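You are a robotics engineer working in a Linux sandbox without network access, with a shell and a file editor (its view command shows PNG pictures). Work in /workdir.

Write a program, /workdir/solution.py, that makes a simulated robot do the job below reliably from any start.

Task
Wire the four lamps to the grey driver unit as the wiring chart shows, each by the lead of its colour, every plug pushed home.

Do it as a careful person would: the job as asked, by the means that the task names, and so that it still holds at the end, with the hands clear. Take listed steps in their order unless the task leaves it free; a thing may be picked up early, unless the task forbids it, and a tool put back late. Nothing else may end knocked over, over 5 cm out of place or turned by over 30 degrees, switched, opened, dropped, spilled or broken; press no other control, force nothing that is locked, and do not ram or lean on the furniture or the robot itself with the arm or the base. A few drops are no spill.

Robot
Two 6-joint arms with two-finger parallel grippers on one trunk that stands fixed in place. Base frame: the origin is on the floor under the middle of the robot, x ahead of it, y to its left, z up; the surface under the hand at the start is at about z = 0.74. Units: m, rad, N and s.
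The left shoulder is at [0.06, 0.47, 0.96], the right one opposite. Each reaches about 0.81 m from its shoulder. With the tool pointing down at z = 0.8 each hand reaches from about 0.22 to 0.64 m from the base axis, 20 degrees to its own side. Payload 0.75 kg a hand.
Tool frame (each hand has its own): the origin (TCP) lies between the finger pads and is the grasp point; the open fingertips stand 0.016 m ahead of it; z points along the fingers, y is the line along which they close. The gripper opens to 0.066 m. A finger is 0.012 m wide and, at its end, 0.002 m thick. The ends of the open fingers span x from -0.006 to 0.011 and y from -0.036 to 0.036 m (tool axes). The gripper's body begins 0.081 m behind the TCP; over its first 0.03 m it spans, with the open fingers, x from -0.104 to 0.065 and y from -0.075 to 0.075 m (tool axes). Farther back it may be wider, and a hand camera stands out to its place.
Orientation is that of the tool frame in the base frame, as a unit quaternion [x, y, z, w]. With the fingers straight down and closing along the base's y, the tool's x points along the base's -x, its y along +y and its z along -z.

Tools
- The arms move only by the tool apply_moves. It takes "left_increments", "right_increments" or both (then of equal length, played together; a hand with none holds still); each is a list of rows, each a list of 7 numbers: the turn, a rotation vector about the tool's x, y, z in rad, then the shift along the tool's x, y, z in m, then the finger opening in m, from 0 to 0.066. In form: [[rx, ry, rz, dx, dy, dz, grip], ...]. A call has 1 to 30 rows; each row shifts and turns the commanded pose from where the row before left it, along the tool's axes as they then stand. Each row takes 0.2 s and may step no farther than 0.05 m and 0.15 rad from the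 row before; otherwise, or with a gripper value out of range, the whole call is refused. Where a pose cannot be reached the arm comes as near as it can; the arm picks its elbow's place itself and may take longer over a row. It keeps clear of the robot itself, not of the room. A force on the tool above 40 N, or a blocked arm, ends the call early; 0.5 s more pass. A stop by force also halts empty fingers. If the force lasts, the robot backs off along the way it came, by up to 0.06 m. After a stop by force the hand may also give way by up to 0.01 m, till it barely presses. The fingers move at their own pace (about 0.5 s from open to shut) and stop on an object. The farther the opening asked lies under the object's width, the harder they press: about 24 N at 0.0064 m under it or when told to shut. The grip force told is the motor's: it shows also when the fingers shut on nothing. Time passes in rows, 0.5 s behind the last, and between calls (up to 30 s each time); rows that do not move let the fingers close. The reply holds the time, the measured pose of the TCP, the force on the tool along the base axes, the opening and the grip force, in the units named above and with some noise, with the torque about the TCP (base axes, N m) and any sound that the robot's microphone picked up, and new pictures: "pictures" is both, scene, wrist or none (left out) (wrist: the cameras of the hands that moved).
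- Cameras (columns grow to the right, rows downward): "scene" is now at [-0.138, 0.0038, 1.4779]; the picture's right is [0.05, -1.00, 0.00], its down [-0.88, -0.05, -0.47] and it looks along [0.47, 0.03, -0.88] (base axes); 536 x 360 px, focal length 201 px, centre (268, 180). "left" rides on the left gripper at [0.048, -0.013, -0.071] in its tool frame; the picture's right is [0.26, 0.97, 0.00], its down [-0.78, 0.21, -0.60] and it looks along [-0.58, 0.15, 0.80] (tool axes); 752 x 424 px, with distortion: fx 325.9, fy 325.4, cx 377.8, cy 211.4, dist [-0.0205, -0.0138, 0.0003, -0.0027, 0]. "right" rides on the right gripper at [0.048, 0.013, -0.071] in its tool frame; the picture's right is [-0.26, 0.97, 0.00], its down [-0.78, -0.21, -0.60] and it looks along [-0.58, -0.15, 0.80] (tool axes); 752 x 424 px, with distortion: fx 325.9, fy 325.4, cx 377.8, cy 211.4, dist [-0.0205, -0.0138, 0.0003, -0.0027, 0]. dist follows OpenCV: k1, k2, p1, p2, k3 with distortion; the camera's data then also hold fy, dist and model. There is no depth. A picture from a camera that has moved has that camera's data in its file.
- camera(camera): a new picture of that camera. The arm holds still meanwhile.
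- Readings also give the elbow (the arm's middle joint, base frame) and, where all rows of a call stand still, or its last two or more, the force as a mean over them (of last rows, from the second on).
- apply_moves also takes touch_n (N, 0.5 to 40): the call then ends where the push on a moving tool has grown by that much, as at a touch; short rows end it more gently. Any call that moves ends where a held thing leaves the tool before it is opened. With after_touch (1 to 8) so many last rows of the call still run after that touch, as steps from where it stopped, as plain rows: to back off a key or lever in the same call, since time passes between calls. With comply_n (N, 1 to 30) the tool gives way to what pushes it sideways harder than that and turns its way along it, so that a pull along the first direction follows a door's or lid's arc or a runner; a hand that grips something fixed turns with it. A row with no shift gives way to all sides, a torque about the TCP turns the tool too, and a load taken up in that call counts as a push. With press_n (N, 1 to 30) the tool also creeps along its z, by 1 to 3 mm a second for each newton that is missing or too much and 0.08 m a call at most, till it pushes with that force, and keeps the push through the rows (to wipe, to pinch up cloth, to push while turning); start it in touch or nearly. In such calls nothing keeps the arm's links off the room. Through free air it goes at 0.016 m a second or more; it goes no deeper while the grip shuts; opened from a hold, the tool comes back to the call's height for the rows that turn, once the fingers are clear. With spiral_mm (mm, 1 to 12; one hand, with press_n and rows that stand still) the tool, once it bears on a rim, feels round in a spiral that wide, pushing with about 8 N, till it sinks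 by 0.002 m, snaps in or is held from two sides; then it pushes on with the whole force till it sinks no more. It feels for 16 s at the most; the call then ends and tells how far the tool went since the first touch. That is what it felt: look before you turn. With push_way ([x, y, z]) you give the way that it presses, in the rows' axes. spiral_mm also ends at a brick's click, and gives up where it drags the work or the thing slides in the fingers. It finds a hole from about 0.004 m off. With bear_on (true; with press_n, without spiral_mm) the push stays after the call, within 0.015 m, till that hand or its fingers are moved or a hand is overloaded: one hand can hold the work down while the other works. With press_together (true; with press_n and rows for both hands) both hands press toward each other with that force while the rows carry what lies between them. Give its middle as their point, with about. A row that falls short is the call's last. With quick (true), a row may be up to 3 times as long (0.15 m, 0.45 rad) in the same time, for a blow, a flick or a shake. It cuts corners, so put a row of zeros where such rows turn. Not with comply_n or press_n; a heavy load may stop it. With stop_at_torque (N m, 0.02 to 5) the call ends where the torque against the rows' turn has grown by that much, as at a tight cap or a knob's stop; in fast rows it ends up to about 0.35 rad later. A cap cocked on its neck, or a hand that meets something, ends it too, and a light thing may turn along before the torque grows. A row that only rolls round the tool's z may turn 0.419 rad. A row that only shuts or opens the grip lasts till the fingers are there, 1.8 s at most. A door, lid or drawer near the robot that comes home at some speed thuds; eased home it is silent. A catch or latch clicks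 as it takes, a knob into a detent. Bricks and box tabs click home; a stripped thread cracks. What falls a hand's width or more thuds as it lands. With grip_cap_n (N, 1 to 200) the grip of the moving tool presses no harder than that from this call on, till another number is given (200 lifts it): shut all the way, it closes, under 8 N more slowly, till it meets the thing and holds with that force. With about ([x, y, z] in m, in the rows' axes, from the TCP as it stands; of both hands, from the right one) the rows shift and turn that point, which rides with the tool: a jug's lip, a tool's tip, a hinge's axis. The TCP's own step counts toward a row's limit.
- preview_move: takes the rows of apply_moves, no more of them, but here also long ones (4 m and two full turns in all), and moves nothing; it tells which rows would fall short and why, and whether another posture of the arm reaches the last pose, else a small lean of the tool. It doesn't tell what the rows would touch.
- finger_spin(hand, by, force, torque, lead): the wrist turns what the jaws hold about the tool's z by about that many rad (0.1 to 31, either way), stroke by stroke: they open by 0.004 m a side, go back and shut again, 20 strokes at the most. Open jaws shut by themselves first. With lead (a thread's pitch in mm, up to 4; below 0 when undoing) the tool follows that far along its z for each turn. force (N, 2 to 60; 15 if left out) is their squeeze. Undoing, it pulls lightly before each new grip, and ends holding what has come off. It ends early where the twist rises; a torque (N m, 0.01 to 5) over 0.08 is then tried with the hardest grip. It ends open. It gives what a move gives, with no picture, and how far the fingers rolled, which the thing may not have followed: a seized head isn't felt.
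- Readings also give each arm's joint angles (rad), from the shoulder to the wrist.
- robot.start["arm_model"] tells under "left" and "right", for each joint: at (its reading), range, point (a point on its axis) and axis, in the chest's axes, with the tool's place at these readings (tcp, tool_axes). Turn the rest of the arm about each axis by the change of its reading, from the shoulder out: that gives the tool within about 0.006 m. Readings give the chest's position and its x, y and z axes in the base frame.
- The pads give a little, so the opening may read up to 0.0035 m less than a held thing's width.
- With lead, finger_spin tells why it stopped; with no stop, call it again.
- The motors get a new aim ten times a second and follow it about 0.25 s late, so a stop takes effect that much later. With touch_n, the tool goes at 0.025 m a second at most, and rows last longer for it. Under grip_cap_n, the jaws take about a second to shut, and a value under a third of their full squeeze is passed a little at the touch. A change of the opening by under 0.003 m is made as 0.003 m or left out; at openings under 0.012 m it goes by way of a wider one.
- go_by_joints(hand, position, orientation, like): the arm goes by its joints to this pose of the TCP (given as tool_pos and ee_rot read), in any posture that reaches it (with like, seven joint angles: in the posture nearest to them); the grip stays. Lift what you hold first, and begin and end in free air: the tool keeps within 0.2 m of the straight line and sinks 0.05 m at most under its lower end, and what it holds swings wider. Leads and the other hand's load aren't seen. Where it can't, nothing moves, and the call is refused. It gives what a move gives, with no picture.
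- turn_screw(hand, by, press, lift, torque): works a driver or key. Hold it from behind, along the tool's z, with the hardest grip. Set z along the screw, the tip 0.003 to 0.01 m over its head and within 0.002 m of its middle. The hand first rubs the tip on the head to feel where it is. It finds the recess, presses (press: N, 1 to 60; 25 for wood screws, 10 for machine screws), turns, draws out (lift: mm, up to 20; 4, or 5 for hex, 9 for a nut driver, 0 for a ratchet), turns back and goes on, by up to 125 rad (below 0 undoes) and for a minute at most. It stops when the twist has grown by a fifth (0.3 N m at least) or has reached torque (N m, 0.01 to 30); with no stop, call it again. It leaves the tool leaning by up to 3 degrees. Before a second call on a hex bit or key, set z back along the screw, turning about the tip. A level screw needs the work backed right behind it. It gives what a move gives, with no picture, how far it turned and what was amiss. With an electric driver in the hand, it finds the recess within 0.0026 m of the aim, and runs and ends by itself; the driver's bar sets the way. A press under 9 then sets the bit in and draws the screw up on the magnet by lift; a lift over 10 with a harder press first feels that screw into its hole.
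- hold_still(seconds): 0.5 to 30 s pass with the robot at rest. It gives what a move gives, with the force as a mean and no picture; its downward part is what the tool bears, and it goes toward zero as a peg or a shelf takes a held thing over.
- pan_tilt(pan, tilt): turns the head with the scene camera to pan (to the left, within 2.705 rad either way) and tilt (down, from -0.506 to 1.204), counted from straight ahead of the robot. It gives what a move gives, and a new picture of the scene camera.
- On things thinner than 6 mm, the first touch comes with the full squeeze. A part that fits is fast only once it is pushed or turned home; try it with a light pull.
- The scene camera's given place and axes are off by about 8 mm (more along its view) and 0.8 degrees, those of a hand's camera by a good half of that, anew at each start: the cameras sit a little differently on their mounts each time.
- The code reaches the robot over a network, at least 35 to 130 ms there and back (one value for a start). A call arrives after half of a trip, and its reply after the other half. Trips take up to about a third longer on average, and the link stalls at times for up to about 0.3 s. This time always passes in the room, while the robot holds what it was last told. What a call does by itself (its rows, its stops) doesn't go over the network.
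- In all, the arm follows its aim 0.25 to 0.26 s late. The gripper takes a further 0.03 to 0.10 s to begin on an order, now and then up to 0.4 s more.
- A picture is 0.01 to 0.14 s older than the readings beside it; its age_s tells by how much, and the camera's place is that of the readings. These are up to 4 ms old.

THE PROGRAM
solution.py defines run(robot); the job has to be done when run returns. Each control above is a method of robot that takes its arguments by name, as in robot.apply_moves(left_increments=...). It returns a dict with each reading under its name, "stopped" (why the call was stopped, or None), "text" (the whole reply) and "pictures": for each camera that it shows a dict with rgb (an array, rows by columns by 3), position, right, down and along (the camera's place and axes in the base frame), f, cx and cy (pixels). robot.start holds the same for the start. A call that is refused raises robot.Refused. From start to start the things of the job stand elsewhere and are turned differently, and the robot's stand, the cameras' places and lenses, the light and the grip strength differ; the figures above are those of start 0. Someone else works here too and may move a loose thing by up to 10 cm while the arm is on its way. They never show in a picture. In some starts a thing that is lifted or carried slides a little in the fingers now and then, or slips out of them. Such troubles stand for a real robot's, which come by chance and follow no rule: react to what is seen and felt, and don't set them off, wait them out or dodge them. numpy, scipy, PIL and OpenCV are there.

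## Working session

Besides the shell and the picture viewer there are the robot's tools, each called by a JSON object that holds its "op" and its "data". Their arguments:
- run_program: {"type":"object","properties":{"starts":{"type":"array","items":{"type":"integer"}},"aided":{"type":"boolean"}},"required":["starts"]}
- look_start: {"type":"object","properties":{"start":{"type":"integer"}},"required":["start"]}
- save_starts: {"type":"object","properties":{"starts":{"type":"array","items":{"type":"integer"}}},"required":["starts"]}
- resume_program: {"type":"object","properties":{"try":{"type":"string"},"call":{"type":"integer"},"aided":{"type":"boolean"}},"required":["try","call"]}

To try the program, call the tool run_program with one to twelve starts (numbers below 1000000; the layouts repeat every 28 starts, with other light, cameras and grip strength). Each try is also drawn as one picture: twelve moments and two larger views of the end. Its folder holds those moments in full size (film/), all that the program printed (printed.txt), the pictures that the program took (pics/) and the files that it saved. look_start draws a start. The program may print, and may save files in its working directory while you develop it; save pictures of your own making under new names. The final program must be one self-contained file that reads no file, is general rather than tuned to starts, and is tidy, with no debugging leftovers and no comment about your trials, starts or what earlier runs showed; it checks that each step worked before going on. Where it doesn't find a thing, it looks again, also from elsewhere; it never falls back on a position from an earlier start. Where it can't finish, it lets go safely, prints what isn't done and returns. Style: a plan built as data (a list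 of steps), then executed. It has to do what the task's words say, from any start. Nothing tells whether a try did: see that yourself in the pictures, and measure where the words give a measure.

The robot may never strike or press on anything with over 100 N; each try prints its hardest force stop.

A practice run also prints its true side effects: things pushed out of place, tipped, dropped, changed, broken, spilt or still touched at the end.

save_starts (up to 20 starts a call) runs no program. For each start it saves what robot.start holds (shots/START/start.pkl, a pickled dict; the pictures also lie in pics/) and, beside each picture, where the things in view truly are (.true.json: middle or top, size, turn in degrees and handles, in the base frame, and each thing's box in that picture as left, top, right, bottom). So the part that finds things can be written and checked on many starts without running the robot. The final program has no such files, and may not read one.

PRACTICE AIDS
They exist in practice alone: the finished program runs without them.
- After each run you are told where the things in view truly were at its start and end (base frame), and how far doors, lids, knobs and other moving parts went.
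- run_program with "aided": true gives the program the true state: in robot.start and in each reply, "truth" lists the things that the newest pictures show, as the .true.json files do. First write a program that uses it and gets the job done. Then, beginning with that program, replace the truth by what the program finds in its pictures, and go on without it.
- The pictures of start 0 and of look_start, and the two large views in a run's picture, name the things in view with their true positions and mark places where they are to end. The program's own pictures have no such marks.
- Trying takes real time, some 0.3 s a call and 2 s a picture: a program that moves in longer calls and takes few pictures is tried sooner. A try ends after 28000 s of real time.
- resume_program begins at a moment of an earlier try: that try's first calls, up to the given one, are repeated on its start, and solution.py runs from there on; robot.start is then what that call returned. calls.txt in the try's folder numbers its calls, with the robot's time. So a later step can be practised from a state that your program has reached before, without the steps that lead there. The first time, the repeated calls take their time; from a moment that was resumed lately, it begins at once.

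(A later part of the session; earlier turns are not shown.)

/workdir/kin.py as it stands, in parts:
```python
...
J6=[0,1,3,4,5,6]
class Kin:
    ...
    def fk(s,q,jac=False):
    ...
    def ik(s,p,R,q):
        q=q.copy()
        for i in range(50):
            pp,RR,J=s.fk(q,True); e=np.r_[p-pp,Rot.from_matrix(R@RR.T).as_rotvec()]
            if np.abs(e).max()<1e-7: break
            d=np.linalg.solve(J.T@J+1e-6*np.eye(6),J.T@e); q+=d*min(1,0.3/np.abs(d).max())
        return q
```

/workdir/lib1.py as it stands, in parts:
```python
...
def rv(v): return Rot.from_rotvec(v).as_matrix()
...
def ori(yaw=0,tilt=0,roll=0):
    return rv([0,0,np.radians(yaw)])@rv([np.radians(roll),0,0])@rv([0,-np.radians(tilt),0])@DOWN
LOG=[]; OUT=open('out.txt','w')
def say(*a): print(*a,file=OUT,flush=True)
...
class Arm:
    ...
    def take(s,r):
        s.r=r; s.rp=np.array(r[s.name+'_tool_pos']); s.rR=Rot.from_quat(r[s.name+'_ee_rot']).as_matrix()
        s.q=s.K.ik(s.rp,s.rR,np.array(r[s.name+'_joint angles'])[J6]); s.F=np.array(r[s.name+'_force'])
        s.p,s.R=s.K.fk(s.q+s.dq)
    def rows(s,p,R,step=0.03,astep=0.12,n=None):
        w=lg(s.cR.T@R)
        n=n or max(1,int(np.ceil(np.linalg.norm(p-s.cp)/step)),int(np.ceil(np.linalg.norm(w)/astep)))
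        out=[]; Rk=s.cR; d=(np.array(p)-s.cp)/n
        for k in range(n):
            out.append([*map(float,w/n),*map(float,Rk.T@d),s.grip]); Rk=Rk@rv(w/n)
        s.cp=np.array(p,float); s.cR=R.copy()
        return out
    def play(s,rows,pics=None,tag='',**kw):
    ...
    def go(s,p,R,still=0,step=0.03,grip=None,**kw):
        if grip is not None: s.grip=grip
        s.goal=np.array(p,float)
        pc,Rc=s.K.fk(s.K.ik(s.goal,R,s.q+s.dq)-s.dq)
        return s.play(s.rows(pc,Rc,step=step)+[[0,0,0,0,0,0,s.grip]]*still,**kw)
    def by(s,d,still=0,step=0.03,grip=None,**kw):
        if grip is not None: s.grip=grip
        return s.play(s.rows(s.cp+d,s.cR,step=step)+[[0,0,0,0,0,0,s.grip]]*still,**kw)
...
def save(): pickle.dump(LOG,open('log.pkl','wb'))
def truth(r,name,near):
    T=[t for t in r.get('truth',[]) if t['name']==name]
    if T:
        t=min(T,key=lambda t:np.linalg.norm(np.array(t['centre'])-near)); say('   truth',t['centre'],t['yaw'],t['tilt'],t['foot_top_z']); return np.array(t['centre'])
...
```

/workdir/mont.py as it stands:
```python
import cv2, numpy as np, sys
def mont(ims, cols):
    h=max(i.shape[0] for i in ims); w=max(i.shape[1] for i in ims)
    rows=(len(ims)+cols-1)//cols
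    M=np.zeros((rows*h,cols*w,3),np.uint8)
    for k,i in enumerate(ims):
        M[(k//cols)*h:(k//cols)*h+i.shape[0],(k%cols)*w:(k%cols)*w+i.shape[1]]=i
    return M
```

```bash
cd /workdir; python3 - <<'E'
from kin import *
import glob
S=pickle.load(open('shots/0/start.pkl','rb')); K=Kin(S['arm_model']['left'])
np.set_printoptions(precision=1)
L=pickle.load(open(sorted(glob.glob('runs/*'))[-1]+'/log.pkl','rb')); rec=[]
for tag,h,cp,cR,r in L:
    if h!='left': continue
    P=np.array(r[h+'_tool_pos']);R=Rot.from_quat(r[h+'_ee_rot']).as_matrix(); qr=np.array(r[h+'_joint angles'])[J6]
    q=K.ik(P,R,qr); J=K.fk(q,True)[2]; qc=K.ik(cp,cR,q)
    rec.append((tag,q,qc,np.r_[r.get(h+'_mean force',r[h+'_force']),r[h+'_torque']],J,qr,P))
ids=[r for r in rec if r[0]=='id']
for k in range(0,24,2):
    a,b=ids[k],ids[k+1]; j=(k//2)%6; de=(a[2]-a[5])-(b[2]-b[5]); dW=a[3]-b[3]; J=a[4]
    print(j,'de',de*1e3,'dW/de',dW/de[j],'6D col',-np.linalg.inv(J.T)[:,j],'tau',-J.T@dW/de[j])
for j in range(6):
    rs=[r for r in rec if r[0]=='ramp%d'%j]
    print(j,'q',np.array([r[5][j]-rs[0][5][j] for r in rs])*1e3); print('  e',np.array([r[2][j]-r[5][j] for r in rs])*1e3)
    print('  others',np.ptp([r[5] for r in rs],axis=0)*1e3)
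E
```

```text
0 de [ 6. -0. -0.  4. -1. -5.] dW/de [ 80.  190.   76.7 -10.   11.7 -25. ] 6D col [ 1.6  2.1  0.  -0.4  0.3 -0.2] tau [ 67.5  23.2  -3.1  23.8 -12.9  18.6]
1 de [-0. 14. -0.  4. -2. -2.] dW/de [-233.6  202.1  345.7  -11.4   -5.7   -2.9] 6D col [-1.8  1.3  2.5 -0.2 -0.1 -0.1] tau [ 21.7 118.1 -20.7   0.  -28.9  -2. ]
2 de [-0. -2. 11.  7. -3. -5.] dW/de [ 491.8 -344.5  -87.3  -10.    -3.6   -3.6] 6D col [ 3.4 -2.6  0.3  0.5  0.6  0.2] tau [-23.9  65.4 228.3  18.5 108.4  -0.7]
3 de [ 0.  0.  0.  6. -0.  0.] dW/de [ 0.  -3.3 20.   8.3 -5.  -1.7] 6D col [-2.5  0.5 -3.1  0.8 -2.8  0.4] tau [-3.   8.4  5.2  8.2 -2.7  5. ]
4 de [0. 0. 0. 0. 6. 1.] dW/de [ 180.  -236.7  -45.    -5.     6.7   -3.3] 6D col [-0.8  1.8 -2.3 -1.2 -0.8 -0.5] tau [-53.8  22.8 101.1  -0.4  57.4   0.9]
5 de [ 0. -0.  0. -0.  0.  6.] dW/de [20.   8.3 33.3  0.   3.3  1.7] 6D col [ 4.   1.2  3.4 -0.6  2.9 -1.4] tau [ 9.6 14.2 10.8  0.2 -0.7 -1.6]
0 de [ 6.  0. -1. -0.  0. -3.] dW/de [ 73.3  71.7 -25.  -18.3 -11.7 -18.3] 6D col [ 1.5  1.   0.  -0.2  0.3 -0.1] tau [42.5  4.1  8.4 19.9 17.9  9.7]
1 de [-2. 12. -0.  0.  1. -0.] dW/de [-128.3  177.5  230.     5.8   -7.5    7.5] 6D col [-2.2  3.1  1.7 -0.6 -0.3 -0.2] tau [ 18.5  99.4   6.   12.5 -39.   -4.5]
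2 de [-0.  0. 14.  0.  2. -0.] dW/de [ 622.1 -931.4  -35.7    5.7   -3.6   -2.9] 6D col [ 4.3 -6.2  0.3  1.1  0.8  0.5] tau [-84.1 160.7 329.   31.6 211.7   5. ]
3 de [-0. -0. -2. -1. -0.  2.] dW/de [ 1470. -2310.    80.   -40.   120.   -70.] 6D col [-0.9  0.7 -0.6  0.3 -1.3  0.1] tau [-304.   460.6  827.5  -21.5  544.    47.7]
4 de [ 0.  0. -0.  5.  3. -0.] dW/de [ 336.7 -383.3  -13.3  -20.   -10.   -20. ] 6D col [-1.4  3.2 -1.8 -1.4 -0.8 -0.6] tau [-17.7  97.  172.6  26.8 122.1  10.5]
5 de [ 0. -0.  0. -0. -0.  6.] dW/de [-66.7  83.3   6.7  -1.7  -1.7   0. ] 6D col [ 2.6 -0.4  1.   0.2  1.2 -1. ] tau [  2.3 -11.1 -28.   -3.1 -17.8  -0.6]
0 q [ 0.  0.  0.  2.  3.  5.  5.  5.  5.  5.  5.  3.  3.  0. -2. -5. -5. -5. -5. -5.]
  e [ 2.7  4.7  6.7  6.7  7.7  7.7  5.7  3.7  1.7 -0.3 -2.3 -2.3 -4.3 -3.3 -3.3 -2.3 -0.3  1.7  3.7  5.7]
  others [10.  2.  5.  4.  7.  7.]
1 q [ 0.  0.  0.  0.  5. 16. 16. 16. 16. 16. 16. 16. 14.  5. -2. -2. -2. -2. -2. -2.]
  e [ -5.6  -1.6   2.4   6.4   5.4  -1.6  -5.6  -9.6 -13.6 -17.6 -21.6 -25.6 -27.6 -22.6 -19.6 -23.6 -19.6 -15.6 -11.6  -7.6]
  others [ 1. 18.  8.  5. 20.  5.]
2 q [  0.   7.   7.   7.  13.  14.  14.  14.  11.  11.   9.  -3.  -8.  -8. -21. -21. -19. -17. -14.  -1.]
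  e [ 6.2  3.2  7.2 11.2  9.2 12.2  8.2  4.2  3.2 -0.8 -2.8  5.2  6.2  2.2 11.2  7.2  9.2 11.2 12.2  3.2]
  others [ 2.  2. 35.  9. 21. 10.]
3 q [ 0.  0.  9.  9.  9. 12. 14. 14. 14. 14.  5.  5.  5.  5.  5.  5.  5.  5.  5.  5.]
  e [  3.4   5.4  -1.6   0.4   2.4   1.4  -2.6  -4.6  -6.6  -8.6  -1.6  -3.6  -5.6  -7.6  -9.6 -11.6  -9.6  -7.6  -5.6  -3.6]
  others [ 0.  0.  3. 14.  8.  8.]
4 q [ 0.  4.  5.  4.  2. 12. 12. 12. 12. 12.  7.  7.  7. -7. -5. -3. -3. -3. -7. -7.]
  e [ -2.  -4.  -3.  -0.   4.  -4.  -6.  -8. -10. -12.  -9. -11. -13.  -1.  -5.  -9.  -7.  -5.   1.   3.]
  others [ 0.  0.  4.  5. 19.  0.]
5 q [0. 0. 0. 7. 9. 9. 9. 9. 9. 9. 7. 7. 6. 6. 2. 0. 0. 0. 0. 0.]
  e [ 4.8  6.8  8.8  3.8  3.8  5.8  3.8  1.8 -0.2 -2.2 -2.2 -4.2 -5.2 -7.2 -5.2 -5.2 -3.2 -1.2  0.8  2.8]
  others [ 2.  0.  2.  3. 11.  9.]
```

```bash
cd /workdir; python3 - <<'E'
from kin import *
import glob
S=pickle.load(open('shots/0/start.pkl','rb')); K=Kin(S['arm_model']['left'])
np.set_printoptions(precision=1)
L=pickle.load(open('runs/008_start0/log.pkl','rb')); last=None
for tag,h,cp,cR,r in L:
    if h!='left': continue
    P=np.array(r[h+'_tool_pos']);R=Rot.from_quat(r[h+'_ee_rot']).as_matrix(); qr=np.array(r[h+'_joint angles'])[J6]
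    if tag in('ramp1','ramp5') :
        print(tag,np.round((qr-last)*1e3).astype(int),'lag',(cp-P)*1e3,Rot.from_matrix(cR@R.T).as_rotvec()*1e3,r['left_force'])
    last=qr
print(qr)
E
```

```text
ramp1 [ 0  2  0 -2 -7  5] lag [-3.1 -0.4 -0.1] [ 6.  -1.  -6.1] [4.0, -5.6, 1.0]
ramp1 [ 0  0  3 -2 -2  4] lag [-3.5 -0.  -1.6] [ 9.3  1.3 -6.1] [0.6, -0.1, 1.2]
ramp1 [ 0  0  0  0  3 -4] lag [-3.2 -0.2 -3.7] [ 6.7  1.  -7.2] [-0.8, 1.6, 2.2]
ramp1 [ 0  0  5  0 -7  0] lag [-2.8  0.2 -4.4] [11.1  3.4 -2.9] [-0.1, 0.9, 1.7]
ramp1 [0 5 0 0 6 0] lag [-2.5 -1.1 -3.4] [ 6.7 -0.4 -4.5] [-3.0, 5.9, 3.2]
ramp1 [ 0 11 -1  0 10  4] lag [-1.7 -2.9 -0.2] [ -4.7  -4.8 -11.5] [-8.2, 11.6, 2.7]
ramp1 [ 0  0  0 -1 -5  0] lag [-1.7 -2.8  2.1] [-4.5 -5.  -8.8] [-4.6, 6.9, 0.6]
ramp1 [ 1  0 -7  3  9 -5] lag [-1.7 -2.7  2.4] [-7.8 -7.3 -8.8] [-7.0, 10.5, 1.2]
ramp1 [  0   0   0  -3 -14   1] lag [-2.6 -1.2  4.8] [-4.2 -3.1 -3.3] [4.3, -5.4, -0.5]
ramp1 [0 0 1 0 5 0] lag [-1.7 -2.7  7.1] [-11.   -7.4  -6.1] [-0.6, 0.2, -1.3]
ramp1 [ 0  0 -1  0  5  0] lag [-1.1 -4.3  9.4] [-19.7 -12.2  -9.2] [-2.7, 3.4, -2.4]
ramp1 [ 0  0  0  1 -5  0] lag [-0.6 -3.4 11.9] [-15.6 -12.3  -5.6] [3.3, -4.4, -4.0]
ramp1 [ 0 -2  0  0  2 -1] lag [ 0.  -4.3 14.1] [-20.8 -16.6  -6. ] [2.5, -4.4, -4.3]
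ramp1 [ 0 -9  3 -3 -6  0] lag [-1.  -3.5 11.4] [-16.9 -10.4  -2.6] [9.5, -11.4, -3.5]
ramp1 [ 0 -7  4  0 -3  1] lag [-1.  -3.2 10.7] [-13.9  -8.2  -3.4] [9.2, -13.3, -4.1]
ramp1 [0 0 0 0 3 0] lag [-0.  -4.4 13.3] [-21.1 -13.   -4.2] [5.1, -6.2, -4.5]
ramp1 [ 0  0  0  0 -3  0] lag [-0.7 -3.1 10.6] [-12.4 -10.5  -0.9] [9.5, -12.5, -4.5]
ramp1 [ 0  0  1  0 -2  2] lag [-0.8 -2.6  8.5] [-6.7 -8.2 -2.5] [3.0, -3.1, -2.0]
ramp1 [0 0 0 3 7 0] lag [-0.5 -3.3  6.1] [-10.3 -10.1  -8. ] [-0.6, 1.9, -1.2]
ramp1 [ 0  0  0 -1 -9  0] lag [-1.7 -1.   3.5] [ 0.3 -3.3 -4.5] [5.0, -6.6, -1.2]
ramp5 [0 0 0 0 0 1] lag [-1.4  0.4  2. ] [0.1 0.8 3.6] [2.9, -4.5, 0.3]
ramp5 [0 0 0 0 0 0] lag [-1.3  0.4  2.1] [-0.2 -1.2  3.5] [2.3, -3.6, 0.0]
ramp5 [0 0 0 0 0 0] lag [-1.2  0.4  2.1] [-1.  -1.1  5.3] [3.4, -3.7, 0.3]
ramp5 [0 0 0 0 0 7] lag [-1.2  0.3  2.2] [ 1.4 -1.1  1.7] [1.6, -0.4, 0.2]
ramp5 [ 0  0  2 -2  0  2] lag [-1.2  0.2  2.3] [-1.  -1.2  1.1] [5.9, -7.5, -1.0]
ramp5 [0 0 0 0 0 0] lag [-1.1  0.1  2.4] [-1.8 -1.2  3. ] [1.7, -0.7, -0.5]
ramp5 [2 0 0 0 0 0] lag [-1.1  0.1  2.4] [ 0.6 -1.1  3.5] [0.8, -1.1, 0.1]
ramp5 [0 0 0 0 0 0] lag [-1.1  0.1  2.4] [ 1.4 -1.1  1.7] [2.1, -2.2, -0.3]
ramp5 [0 0 0 0 0 0] lag [-0.9  0.1  2.6] [ 2.2 -1.2 -0.2] [0.9, -1.4, -0.7]
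ramp5 [ 0  0  0  0 11  0] lag [-0.3 -1.7  3. ] [-6.3 -5.8 -5.9] [-2.3, 4.5, -0.1]
ramp5 [ 0  0  0  0  0 -2] lag [-0.2 -1.6  3. ] [-5.9 -5.8 -5.8] [-1.0, 1.8, 0.7]
ramp5 [0 0 0 0 0 0] lag [-0.2 -1.5  3. ] [-5.1 -5.8 -7.6] [-1.6, 2.2, 0.0]
ramp5 [ 0  0  0  2  0 -1] lag [-0.2 -1.4  2.9] [-4.3 -5.9 -9.4] [-0.5, 1.0, -1.1]
ramp5 [0 0 0 0 0 0] lag [-0.2 -1.4  2.9] [ -3.5  -5.9 -11.3] [-1.5, 1.4, 0.0]
ramp5 [ 0  0  0  0  0 -4] lag [-0.  -1.2  2.9] [ -3.1  -5.9 -11.2] [-3.8, 5.4, -0.3]
ramp5 [ 0  0 -2  0  0 -2] lag [-0.1 -0.9  2.6] [ -2.7  -5.9 -11. ] [-4.2, 5.5, 0.9]
ramp5 [ 0  0  0  1 -2  0] lag [-0.3 -0.6  2.5] [-1.6 -5.8 -8.8] [-1.7, 2.1, 1.0]
ramp5 [ 0  0  0  0 -2  0] lag [-0.4 -0.4  2.5] [-2.4 -5.8 -7. ] [-0.8, 0.0, -0.5]
ramp5 [0 0 0 0 0 0] lag [-0.4 -0.4  2.5] [-3.2 -5.8 -5.1] [-0.5, -0.5, 0.1]
ramp5 [0 0 0 0 0 0] lag [-0.4 -0.4  2.5] [-4.  -5.7 -3.3] [-0.4, -0.7, -0.1]
[ 1.   0.9  1.1 -0.4  0.9  1.2]
```

```bash
cd /workdir; cat lib1.py - > solution.py <<'E'
def run(robot):
    L=Arm(robot,'left'); R=Arm(robot,'right')
    R.go([0.33,-0.30,1.0],ori(0,0))
    L.go([0.40,0.05,0.83],ori(0,25)); L.go([0.42,0.05,0.80],ori(0,25),still=1)
    g=L.grip
    for k in range(10): L.play([[0,0,0,0,0,0,g]],tag='zero')
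    for k in range(6):
        r=robot.hold_still(seconds=1.0); L.take(r); LOG.append(('hold','left',L.cp,L.cR,r))
    for k in range(16): L.by(np.array([0.001,0,0]),tag='x1')
    for k in range(8): L.by(np.array([0.003,0,0]),step=0.0005,tag='x3slow')
    for k in range(12): L.play(L.rows(L.cp,L.cR@rv([0,0.002,0])),tag='pitch')
    for k in range(12): L.play(L.rows(L.cp,L.cR@rv([0,0,0.002])),tag='roll')
    save()
E
```

```text
(no output)
```

{"op": "run_program", "data": {"starts": [0]}}

```text
start 0: the program ran to its end; ended at 74 s after 67 calls; force stops 0; side effects: none; picture: runs/009_start0/film.png
truly, at the start (base frame, m): blue lead middle [0.322, 0.12, 0.745]; blue plug middle [0.329, 0.313, 0.746], turned -128.0 degrees; blue plug middle [0.327, -0.073, 0.746], turned -112.0 degrees; red lead middle [0.269, -0.079, 0.743]; red plug middle [0.319, 0.107, 0.746], turned -131.0 degrees; red plug middle [0.215, -0.264, 0.746], turned -66.0 degrees; green lead middle [0.368, -0.037, 0.743]; green plug middle [0.373, 0.155, 0.746], turned -124.0 degrees; green plug middle [0.359, -0.23, 0.746], turned -49.0 degrees; yellow lead middle [0.431, 0.107, 0.743]; yellow plug middle [0.466, 0.296, 0.746], turned -146.0 degrees; yellow plug middle [0.391, -0.082, 0.746], turned -61.0 degrees; frosted lens middle [0.378, 0.38, 0.746], turned -90.0 degrees; brown mailer left inner wall middle [0.343, -0.327, 0.741], turned to 0.0 degrees (shut 90.0, open 0.0); reflector middle [0.288, 0.435, 0.75], turned -90.0 degrees; bezel middle [0.488, 0.415, 0.75], turned -90.0 degrees
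truly, at the end (base frame, m): blue lead middle [0.322, 0.12, 0.745]; blue plug middle [0.329, 0.313, 0.746], turned -128.0 degrees; blue plug middle [0.327, -0.073, 0.746], turned -112.0 degrees; red lead middle [0.269, -0.079, 0.743]; red plug middle [0.319, 0.107, 0.746], turned -131.0 degrees; green lead middle [0.368, -0.037, 0.743]; green plug middle [0.373, 0.155, 0.746], turned -124.0 degrees; green plug middle [0.359, -0.23, 0.746], turned -49.0 degrees; yellow lead middle [0.431, 0.107, 0.743]; yellow plug middle [0.466, 0.296, 0.746], turned -146.0 degrees; yellow plug middle [0.391, -0.082, 0.746], turned -61.0 degrees; brown mailer left inner wall middle [0.343, -0.327, 0.741], turned to 0.0 degrees (shut 90.0, open 0.0); brown mailer left wall top middle [0.343, -0.364, 0.741], turned to 0.0 degrees (shut 90.0, open 0.0); brown mailer left outer wall middle [0.343, -0.402, 0.741], turned to -0.0 degrees (shut 90.0, open 0.0); socket lid middle [0.522, -0.305, 0.794], turned to -0.0 degrees (shut 0.0, open 115.0); brown mailer left front ear middle [0.256, -0.416, 0.741], turned to -0.0 degrees (shut 90.0, open 0.0)
truly, parts that move: brown mailer left inner wall turns from 90 (shut) to 0 (open) degrees: 0 at the start, 0 to 0 on the way, 0 at the end; brown mailer left wall top turns from 90 (shut) to 0 (open) degrees: 0 at the start, 0 to 0 on the way, 0 at the end; brown mailer left outer wall turns from 90 (shut) to 0 (open) degrees: -0 at the start, -0 to -0 on the way, -0 at the end; socket lid turns from 0 (shut) to 115 (open) degrees: -0 at the start, -0 to -0 on the way, -0 at the end; brown mailer left front ear turns from 90 (shut) to 0 (open) degrees: -0 at the start, -0 to -0 on the way, -0 at the end
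```

```bash
cd /workdir; python3 - <<'E'
from kin import *
import glob
S=pickle.load(open('shots/0/start.pkl','rb')); K=Kin(S['arm_model']['left'])
np.set_printoptions(precision=1)
L=pickle.load(open(sorted(glob.glob('runs/*'))[-1]+'/log.pkl','rb')); last=None
for tag,h,cp,cR,r in L:
    if h!='left': continue
    P=np.array(r[h+'_tool_pos']);R=Rot.from_quat(r[h+'_ee_rot']).as_matrix(); qr=np.array(r[h+'_joint angles'])[J6]
    if tag: print(tag,*np.round((qr-last)*1e3).astype(int),'|',*np.round((cp-P)*1e3,1),'|',*np.round(Rot.from_matrix(cR@R.T).as_rotvec()*1e3).astype(int),'|',*np.round(r['left_force']).astype(int))
    last=qr
E
```

```text
zero 0 0 0 0 -2 0 | 2.7 -0.1 -0.6 | -3 -2 1 | -4 7 2
zero 0 0 0 0 0 0 | 2.6 -0.1 -0.7 | -1 -2 1 | -5 6 2
zero 0 0 0 0 0 0 | 2.5 -0.0 -0.7 | -1 -2 1 | -4 6 2
zero 0 0 0 0 0 0 | 2.4 0.1 -0.7 | -1 -2 1 | -4 6 1
zero 0 0 -2 0 0 0 | 2.3 0.1 -0.8 | -1 -2 1 | -4 6 2
zero 0 0 0 0 0 0 | 2.2 0.2 -1.0 | -1 0 1 | -4 5 2
zero -2 2 0 0 0 0 | 2.1 0.2 -1.0 | -1 0 1 | -4 4 2
zero 0 0 0 0 0 0 | 2.0 0.2 -1.0 | -1 0 1 | -3 5 2
zero 0 0 0 0 0 0 | 1.9 0.3 -1.0 | -1 0 1 | -4 5 0
zero 0 0 0 0 0 0 | 1.9 0.3 -1.0 | -1 0 1 | -3 5 2
hold 0 0 -1 0 0 0 | 1.7 0.4 -1.0 | -1 0 1 | -3 4 1
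hold 0 0 0 0 0 0 | 2.0 0.3 -0.9 | -1 0 1 | -4 3 1
hold 0 0 0 0 0 0 | 1.9 0.4 -0.9 | -1 0 1 | -3 3 0
hold 0 0 0 0 0 0 | 1.8 0.4 -0.9 | -1 0 1 | -3 3 0
hold 0 0 0 0 0 0 | 1.7 0.4 -0.9 | -1 0 1 | -2 3 2
hold 0 2 -2 0 0 0 | 1.6 0.4 -0.9 | -1 0 1 | -3 4 1
x1 0 0 0 0 0 -4 | 2.6 0.4 -0.9 | -1 0 5 | -6 9 1
x1 -2 0 -2 0 0 -3 | 2.5 0.5 -1.1 | -2 2 5 | -8 9 2
x1 -1 0 0 0 0 0 | 2.5 0.1 -1.3 | -2 2 5 | -6 8 2
x1 -2 2 -3 2 2 -5 | 2.8 0.4 -1.6 | -2 2 5 | -7 10 2
x1 0 3 -4 0 0 -2 | 2.9 0.7 -0.7 | -2 2 5 | -7 9 2
x1 -2 0 -3 2 0 -2 | 2.9 0.7 -0.8 | -2 2 5 | -7 10 3
x1 -3 2 -4 2 0 -5 | 2.5 0.1 -1.1 | -1 0 5 | -7 9 2
x1 0 1 -3 0 2 -2 | 3.0 0.5 -1.1 | -1 0 5 | -7 8 2
x1 -4 4 -6 3 2 -5 | 2.3 0.3 -1.1 | -1 0 5 | -8 10 2
x1 0 0 -1 0 0 -2 | 3.0 0.2 -1.2 | -1 0 5 | -7 8 2
x1 -2 2 -4 0 1 -1 | 3.2 0.8 -1.3 | -1 0 5 | -7 9 3
x1 -1 1 -2 0 0 -2 | 3.0 -0.4 -0.2 | -3 0 5 | -7 10 3
x1 0 2 -1 2 0 -2 | 3.7 0.1 -0.4 | -2 0 7 | -7 10 2
x1 -6 0 -2 0 0 -3 | 2.8 -1.1 -0.7 | -1 0 5 | -7 10 2
x1 0 0 -2 2 0 -2 | 3.4 -0.3 -0.8 | -1 0 5 | -8 9 2
x1 -3 4 -7 1 2 -4 | 2.5 -0.3 -1.2 | 1 0 5 | -6 8 2
x3slow -4 5 -9 4 4 -8 | 2.5 -0.9 -1.1 | -1 0 5 | -7 7 2
x3slow -7 9 -14 3 1 -11 | 2.0 -0.6 -0.2 | -2 0 7 | -8 10 1
x3slow -3 5 -8 2 2 -5 | 2.8 -0.4 0.4 | -2 0 7 | -8 10 2
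x3slow -4 7 -12 4 3 -7 | 2.8 -0.4 0.6 | -2 0 7 | -8 10 2
x3slow -5 5 -16 3 7 -12 | 2.2 -0.0 -0.6 | -2 0 7 | -8 10 1
x3slow -5 2 -4 2 0 -6 | 3.1 -0.8 -0.6 | -2 0 7 | -8 10 2
x3slow -5 9 -14 3 4 -10 | 2.2 -1.3 0.2 | -1 0 5 | -9 9 2
x3slow -7 5 -8 4 0 -7 | 1.8 -2.0 1.0 | -1 -2 5 | -9 11 2
pitch 0 2 -2 0 2 -2 | 1.5 -1.7 0.8 | -1 0 5 | -8 10 2
pitch 0 0 -2 0 0 0 | 1.4 -1.6 0.7 | -2 4 5 | -8 8 2
pitch 0 0 0 0 0 0 | 1.1 -1.5 0.9 | 0 6 5 | -7 8 2
pitch 0 5 -10 10 8 -8 | 1.7 -0.8 1.5 | -2 -3 5 | -9 11 2
pitch -2 0 0 2 0 -2 | 1.4 -0.9 1.5 | -2 -1 5 | -9 9 2
pitch 0 0 0 0 0 0 | 1.3 -0.8 1.4 | -2 1 5 | -8 8 2
pitch 0 0 0 0 0 0 | 1.3 -0.7 1.2 | -2 3 5 | -5 7 2
pitch 0 3 -16 9 20 -4 | 1.1 -0.5 -0.1 | -6 -1 -4 | -9 11 1
pitch 0 0 0 0 0 0 | 1.0 -0.4 -0.1 | -6 1 -4 | -5 6 3
pitch 0 0 0 0 0 0 | 0.9 -0.4 -0.1 | -6 3 -4 | -5 5 2
pitch -3 0 -2 10 -2 -7 | 1.0 -0.3 0.4 | 0 -1 -5 | -5 6 2
pitch 0 2 0 2 0 0 | 1.0 -0.3 0.4 | 0 1 -5 | -5 5 1
roll 0 0 0 0 -2 -7 | 0.8 -0.1 0.4 | -2 1 -2 | -4 5 2
roll 0 0 0 0 0 0 | 0.7 -0.1 0.4 | -2 1 -3 | -4 5 2
roll 0 0 0 0 -2 0 | 0.6 0.2 0.2 | 1 3 -5 | -2 2 1
roll 0 0 0 0 0 0 | 0.6 0.2 0.3 | 2 3 -7 | -2 1 2
roll 0 0 0 0 0 0 | 0.5 0.1 0.3 | 3 3 -9 | -2 2 1
roll 0 0 0 0 -5 -3 | -0.0 1.0 0.2 | 6 3 -4 | 2 -3 2
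roll 0 0 0 0 0 -2 | -0.0 0.9 0.3 | 7 3 -6 | 1 -4 1
roll 0 0 0 0 0 0 | -0.0 0.8 0.5 | 8 3 -7 | 2 -2 1
roll 0 0 0 -3 0 -5 | -0.0 0.4 0.5 | 3 5 -4 | -2 0 1
roll 0 0 0 0 2 0 | -0.1 0.3 0.5 | 4 5 -4 | -1 2 1
roll 0 0 0 0 0 0 | -0.1 0.2 0.6 | 4 5 -6 | -2 1 1
roll 0 0 0 0 0 0 | -0.1 0.2 0.7 | 5 5 -8 | -2 1 2
```

```bash
cd /workdir; cat lib1.py - > solution.py <<'E'
def run(robot):
    L=Arm(robot,'left'); R=Arm(robot,'right'); L.grip=0.0
    global say
    O=ori(0,30); t0=np.array([0.4745,0.238,0.7893])
    L.go(t0+[-0.03,0,0],O,still=1)
    for off in ((0,0),(1,0),(2,0),(0,1),(1,1),(1,-1),(0,-1),(-1,0),(0,2),(1,2),(2,1),(2,-1),(1,-2)):
        t=t0+np.array([0,*off])/1e3
        L.by(t+[-0.016,0,0]-L.p+[0.002,0,-0.001],tag='x')
        for d in (0.009,0.006,0.004,0.002):
            r=L.by(t+[-d,0,0]-L.p,still=0,tag='x')
        lag0=L.cp-L.rp; say('=== off',off)
        for k in range(8):
            lag=L.cp-L.rp-lag0
            d=t-L.p; d[0]=0.002
            if lag[0]>0.0008: d[2]+=0.001
            r=L.by(d,tag='push')
            if (L.cp-L.rp-lag0)[0]>0.004 : break
        r=L.by(np.zeros(3),pics='wrist',tag='x'); truth(r,'blue plug',L.p)
        if L.p[0]>t0[0]+0.002: break
        L.by(t+[-0.022,0,0]-L.p-(L.cp-L.rp),tag='x')
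    save()
E
```

```text
(no output)
```

{"op": "resume_program", "data": {"try": "006_start0", "call": 24, "aided": true}}

```text
start 0: the program ran to its end; ended at 47 s after 12 calls; force stops 0; side effects: tr blue lead a is still touched; picture: runs/010_start0/film.png
truly, at the start (base frame, m): blue lead middle [0.322, 0.12, 0.745]; blue plug middle [0.329, 0.313, 0.746], turned -128.0 degrees; blue plug middle [0.327, -0.073, 0.746], turned -112.0 degrees; red lead middle [0.269, -0.079, 0.743]; red plug middle [0.319, 0.107, 0.746], turned -131.0 degrees; red plug middle [0.215, -0.264, 0.746], turned -66.0 degrees; green lead middle [0.368, -0.037, 0.743]; green plug middle [0.373, 0.155, 0.746], turned -124.0 degrees; green plug middle [0.359, -0.23, 0.746], turned -49.0 degrees; yellow lead middle [0.431, 0.107, 0.743]; yellow plug middle [0.466, 0.296, 0.746], turned -146.0 degrees; yellow plug middle [0.391, -0.082, 0.746], turned -61.0 degrees; frosted lens middle [0.378, 0.38, 0.746], turned -90.0 degrees; brown mailer left inner wall middle [0.343, -0.327, 0.741], turned to 0.0 degrees (shut 90.0, open 0.0); reflector middle [0.288, 0.435, 0.75], turned -90.0 degrees; bezel middle [0.488, 0.415, 0.75], turned -90.0 degrees
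truly, at the end (base frame, m): blue lead middle [0.352, 0.123, 0.756]; blue plug middle [0.481, 0.235, 0.781], turned -168.0 degrees; blue plug middle [0.324, -0.057, 0.746], turned -12.0 degrees; red lead middle [0.27, -0.078, 0.743]; red plug middle [0.323, 0.108, 0.746], turned -18.0 degrees; green lead middle [0.368, -0.037, 0.743]; green plug middle [0.373, 0.155, 0.746], turned -124.0 degrees; green plug middle [0.359, -0.23, 0.746], turned -49.0 degrees; yellow lead middle [0.431, 0.107, 0.743]; yellow plug middle [0.466, 0.296, 0.746], turned -146.0 degrees; yellow plug middle [0.391, -0.082, 0.746], turned -61.0 degrees; frosted lens middle [0.378, 0.38, 0.746], turned -90.0 degrees; bezel middle [0.488, 0.415, 0.75], turned -90.0 degrees; reflector middle [0.288, 0.435, 0.75], turned -90.0 degrees; heat sink middle [0.398, 0.515, 0.763], turned -90.0 degrees; spring clip middle [0.498, 0.577, 0.754], turned -90.0 degrees
truly, parts that move: brown mailer left inner wall turns from 90 (shut) to 0 (open) degrees: 0 at the start, 0 to 0 on the way, 0 at the end
```

```bash
cd /workdir; cat > o.sh <<'E'
d=$(ls -d runs/* | tail -1); sed -e 's/stops so far.*//' -e 's/ l t [0-9.]* / /' -e 's/ e \[[^]]*\]//' -e 's/  */ /g' $d/out.txt | grep -v '^x ' | cut -c1-${1:-160}
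E
sh o.sh | sed 's/ o 0.*//'
```

```text
 p [448.5 241. 783. ] lag [-3.9 -3.1 6.3] F [ 7.6 -5.4 -5. ]
=== off (0, 0)
push p [474.4 237.7 789.5] lag [ 0.9 -0.3 -0.1] F [-7.6 3.3 2.3]
push p [474.7 237.8 789.7] lag [ 2.6 -0.1 -0.6] F [-10.8 5.3 6.1]
push p [475.9 237.7 789.8] lag [ 3.4 0.3 -0.1] F [-11.7 5.7 5.6]
push p [476.9 237.7 789.8] lag [4.4 0.6 0.4] F [-13. 6.7 6.5]
push p [477.4 237.7 789.9] lag [5.9 1. 0.8] F [-16.5 7.7 7.9]
 truth [0.481, 0.235, 0.781] -168.0 93 [0.773, 0.788]
```

```bash
cd /workdir; cat runs/010_start0/calls.txt | tail -3; cat lib1.py - > solution.py <<'E'
def run(robot):
    L=Arm(robot,'left'); R=Arm(robot,'right'); L.grip=0.0
    t=L.p.copy()
    for k in range(16):
        d=t-L.p; d[0]=0.002; d[2]+=0.0007
        r=L.by(d,tag='push',pics='wrist' if k%3==2 else None); truth(r,'blue plug',L.p)
        if L.F[0]<-32 or r['stopped']: break
    r=L.by(np.zeros(3),pics='wrist',tag='x'); truth(r,'blue plug',L.p)
    R.by(np.zeros(3),pics='wrist',tag='x')
    for k in range(14):
        d=t-L.p; d[0]=-0.003; d[2]-=0.001
        r=L.by(d,tag='pull')
        if L.p[0]<0.47: break
    r=L.by(np.zeros(3),pics='wrist',tag='x'); truth(r,'blue plug',L.p)
    save()
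E
```

```text
34 44.9 s apply_moves
35 45.7 s apply_moves
36 46.6 s apply_moves
```

{"op": "resume_program", "data": {"try": "010_start0", "call": 36, "aided": true}}

```text
start 0: the program ran to its end; ended at 73 s after 31 calls; force stops 0; side effects: tr blue lead a is still touched; picture: runs/011_start0/film.png
truly, at the start (base frame, m): blue lead middle [0.322, 0.12, 0.745]; blue plug middle [0.329, 0.313, 0.746], turned -128.0 degrees; blue plug middle [0.327, -0.073, 0.746], turned -112.0 degrees; red lead middle [0.269, -0.079, 0.743]; red plug middle [0.319, 0.107, 0.746], turned -131.0 degrees; red plug middle [0.215, -0.264, 0.746], turned -66.0 degrees; green lead middle [0.368, -0.037, 0.743]; green plug middle [0.373, 0.155, 0.746], turned -124.0 degrees; green plug middle [0.359, -0.23, 0.746], turned -49.0 degrees; yellow lead middle [0.431, 0.107, 0.743]; yellow plug middle [0.466, 0.296, 0.746], turned -146.0 degrees; yellow plug middle [0.391, -0.082, 0.746], turned -61.0 degrees; frosted lens middle [0.378, 0.38, 0.746], turned -90.0 degrees; brown mailer left inner wall middle [0.343, -0.327, 0.741], turned to 0.0 degrees (shut 90.0, open 0.0); reflector middle [0.288, 0.435, 0.75], turned -90.0 degrees; bezel middle [0.488, 0.415, 0.75], turned -90.0 degrees
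truly, at the end (base frame, m): blue lead middle [0.352, 0.127, 0.756]; blue plug middle [0.476, 0.238, 0.781], turned -165.0 degrees; red lead middle [0.271, -0.078, 0.743]; red plug middle [0.331, 0.107, 0.746], turned -69.0 degrees; green lead middle [0.368, -0.037, 0.743]; green plug middle [0.373, 0.155, 0.746], turned -124.0 degrees; green plug middle [0.359, -0.23, 0.746], turned -49.0 degrees; yellow lead middle [0.431, 0.107, 0.743]; yellow plug middle [0.466, 0.296, 0.746], turned -146.0 degrees; yellow plug middle [0.391, -0.082, 0.746], turned -61.0 degrees; frosted lens middle [0.378, 0.38, 0.746], turned -90.0 degrees; bezel middle [0.488, 0.415, 0.75], turned -90.0 degrees; reflector middle [0.288, 0.435, 0.75], turned -90.0 degrees; heat sink middle [0.398, 0.515, 0.763], turned -90.0 degrees; spring clip middle [0.498, 0.577, 0.754], turned -90.0 degrees; wiring chart middle [0.757, 0.035, 0.933], turned -90.0 degrees
truly, parts that move: brown mailer left inner wall turns from 90 (shut) to 0 (open) degrees: 0 at the start, 0 to 0 on the way, 0 at the end
```

```bash
cd /workdir; sh o.sh | uniq | sed 's/ o 0[.0-9]* [0-9.]*//'
```

```text
push p [477.7 237.7 790.1] lag [1.8 0.1 0.7] F [-18.1 7.9 9.4] 
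 truth [0.481, 0.235, 0.781] -166.0 93 [0.773, 0.788]
push p [479.5 237.8 789.9] lag [2. 0.2 1.6] F [-19.9 9.1 8.7] 
 truth [0.483, 0.235, 0.781] -162.0 93 [0.773, 0.789]
push p [479.8 237.7 789.8] lag [3.7 0.3 2.6] F [-21.3 9.8 9.6] 
 truth [0.483, 0.235, 0.781] -162.0 93 [0.773, 0.789]
push p [480. 237.6 789.7] lag [5.5 0.6 3.7] F [-23. 9.7 10. ] 
 truth [0.483, 0.235, 0.781] -162.0 93 [0.773, 0.789]
push p [480.3 237.5 789.2] lag [7.2 0.9 5.3] F [-25.3 11.1 11.2] 
 truth [0.483, 0.235, 0.78] -165.0 94 [0.772, 0.789]
push p [480.4 237.4 789.2] lag [9.1 1.4 7. ] F [-24.2 10.7 7.8] 
 truth [0.483, 0.235, 0.78] -164.0 94 [0.772, 0.789]
push p [480.9 237.7 789.4] lag [10.6 1.5 8.4] F [-27.3 11.4 8.6] 
 truth [0.483, 0.235, 0.78] -159.0 94 [0.772, 0.789]
push p [481. 237.7 789.5] lag [12.5 1.6 9.7] F [-26.5 10.2 8.2] 
 truth [0.483, 0.235, 0.78] -159.0 94 [0.772, 0.789]
push p [481.4 237.7 789.6] lag [14.1 1.8 11. ] F [-29.2 11.9 6.8] 
 truth [0.484, 0.235, 0.78] -155.0 94 [0.772, 0.789]
push p [484.9 237.8 789.6] lag [12.6 1.9 12.1] F [-23.3 8.4 3. ] heard: snap 
 truth [0.487, 0.235, 0.781] -157.0 94 [0.772, 0.789]
push p [485. 237.7 789.6] lag [14.5 2. 13.3] F [-26. 10.5 3.6] 
 truth [0.487, 0.235, 0.781] -156.0 94 [0.772, 0.789]
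push p [485.2 237.8 789.7] lag [16.3 2.1 14.4] F [-29.3 11. 4.3] 
 truth [0.487, 0.235, 0.781] -153.0 94 [0.772, 0.789]
push p [485.3 237.7 789.7] lag [18.2 2.2 15.5] F [-31.8 11.6 5.9] 
 truth [0.487, 0.235, 0.781] -149.0 93 [0.773, 0.789]
push p [485.4 237.6 789.8] lag [20.1 2.4 16.5] F [-34.2 14.1 6.4] 
 truth [0.487, 0.235, 0.781] -145.0 93 [0.773, 0.789]
pull p [485.5 237.6 789.9] lag [17.1 2.7 15.6] F [-25.4 7.6 7.2] 
pull p [485.5 237.5 789.9] lag [14.1 3. 14.9] F [-18.8 1.5 7.4] 
pull p [485.5 237.6 789.7] lag [11.1 3.2 14.3] F [-12.9 -0.9 5.8] 
pull p [485.2 237.7 789.6] lag [ 8.3 3.2 13.9] F [-9.9 -1.6 3.7] 
pull p [485. 237.7 789.6] lag [ 5.5 3.2 13.5] F [-5.1 -3.9 -0.4] 
pull p [484.9 237.9 789.6] lag [ 2.6 3.1 13. ] F [-0.7 -4.8 -2.2] 
pull p [484.8 237.9 789.5] lag [-0.3 2.9 12.7] F [ 2.5 -7.3 -3.9] 
pull p [484.5 238. 789.6] lag [-3.1 2.7 12.2] F [ 6.5 -7.3 -7.7] 
pull p [484.1 238.1 789.4] lag [-5.7 2.3 11.9] F [ 13.5 -9.4 -12. ] 
pull p [483.9 238.4 789.6] lag [-8.5 1.7 11.4] F [ 15.8 -9.8 -12.2] 
pull p [483. 238.5 790.4] lag [-10.6 0.9 10.1] F [ 18.1 -10.5 -15.3] 
pull p [480.9 238.6 790.6] lag [-11.5 0.1 8.6] F [ 17.4 -10.3 -13.5] 
pull p [474.8 239.4 791.9] lag [-8.3 -1.6 5.9] F [ 6.6 -4.4 -4.6] heard: pop 
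pull p [473.5 241. 790.9] lag [-10. -4.8 4.2] F [ 7.4 -4.2 -4.4] 
 truth [0.476, 0.238, 0.781] -165.0 93 [0.773, 0.789]
```

```bash
cd /workdir; python3 - <<'E' 2>&1 | grep -v -e Warn -e nanmed
import pickle,cv2,numpy as np
from mont import mont
ims=[]
for s in (0,1,2,7,9,16,21,23,25,27):
    P=pickle.load(open(f'shots/{s}/start.pkl','rb'))['pictures']['scene']
    u,v=np.meshgrid(np.arange(400),np.arange(220)); W=np.stack([0.4-v*0.004,0.8-u*0.004,0*u+0.89],-1)-P['position']
    z=W@P['along']; m=np.stack([W@P['right']/z*P['f']+P['cx'],W@P['down']/z*P['f']+P['cy']],-1).astype(np.float32)
    im=cv2.remap(P['rgb'][...,::-1].copy(),m,None,cv2.INTER_LINEAR); im=(255*(im/255.)**0.6).astype(np.uint8)
    for x in (0.1,0.15,0.2): cv2.line(im,(180,int((0.4-x)/0.004)),(220,int((0.4-x)/0.004)),(0,0,255))
    for y in (0.47,-0.47): cv2.circle(im,(int((0.8-y)/0.004),int(0.34/0.004)),2,(0,255,0),-1)
    cv2.putText(im,str(s),(5,20),0,0.7,(0,0,255),2); ims.append(im)
cv2.imwrite('v/a.png',mont(ims,4))
E
```

```text
(no output)
```

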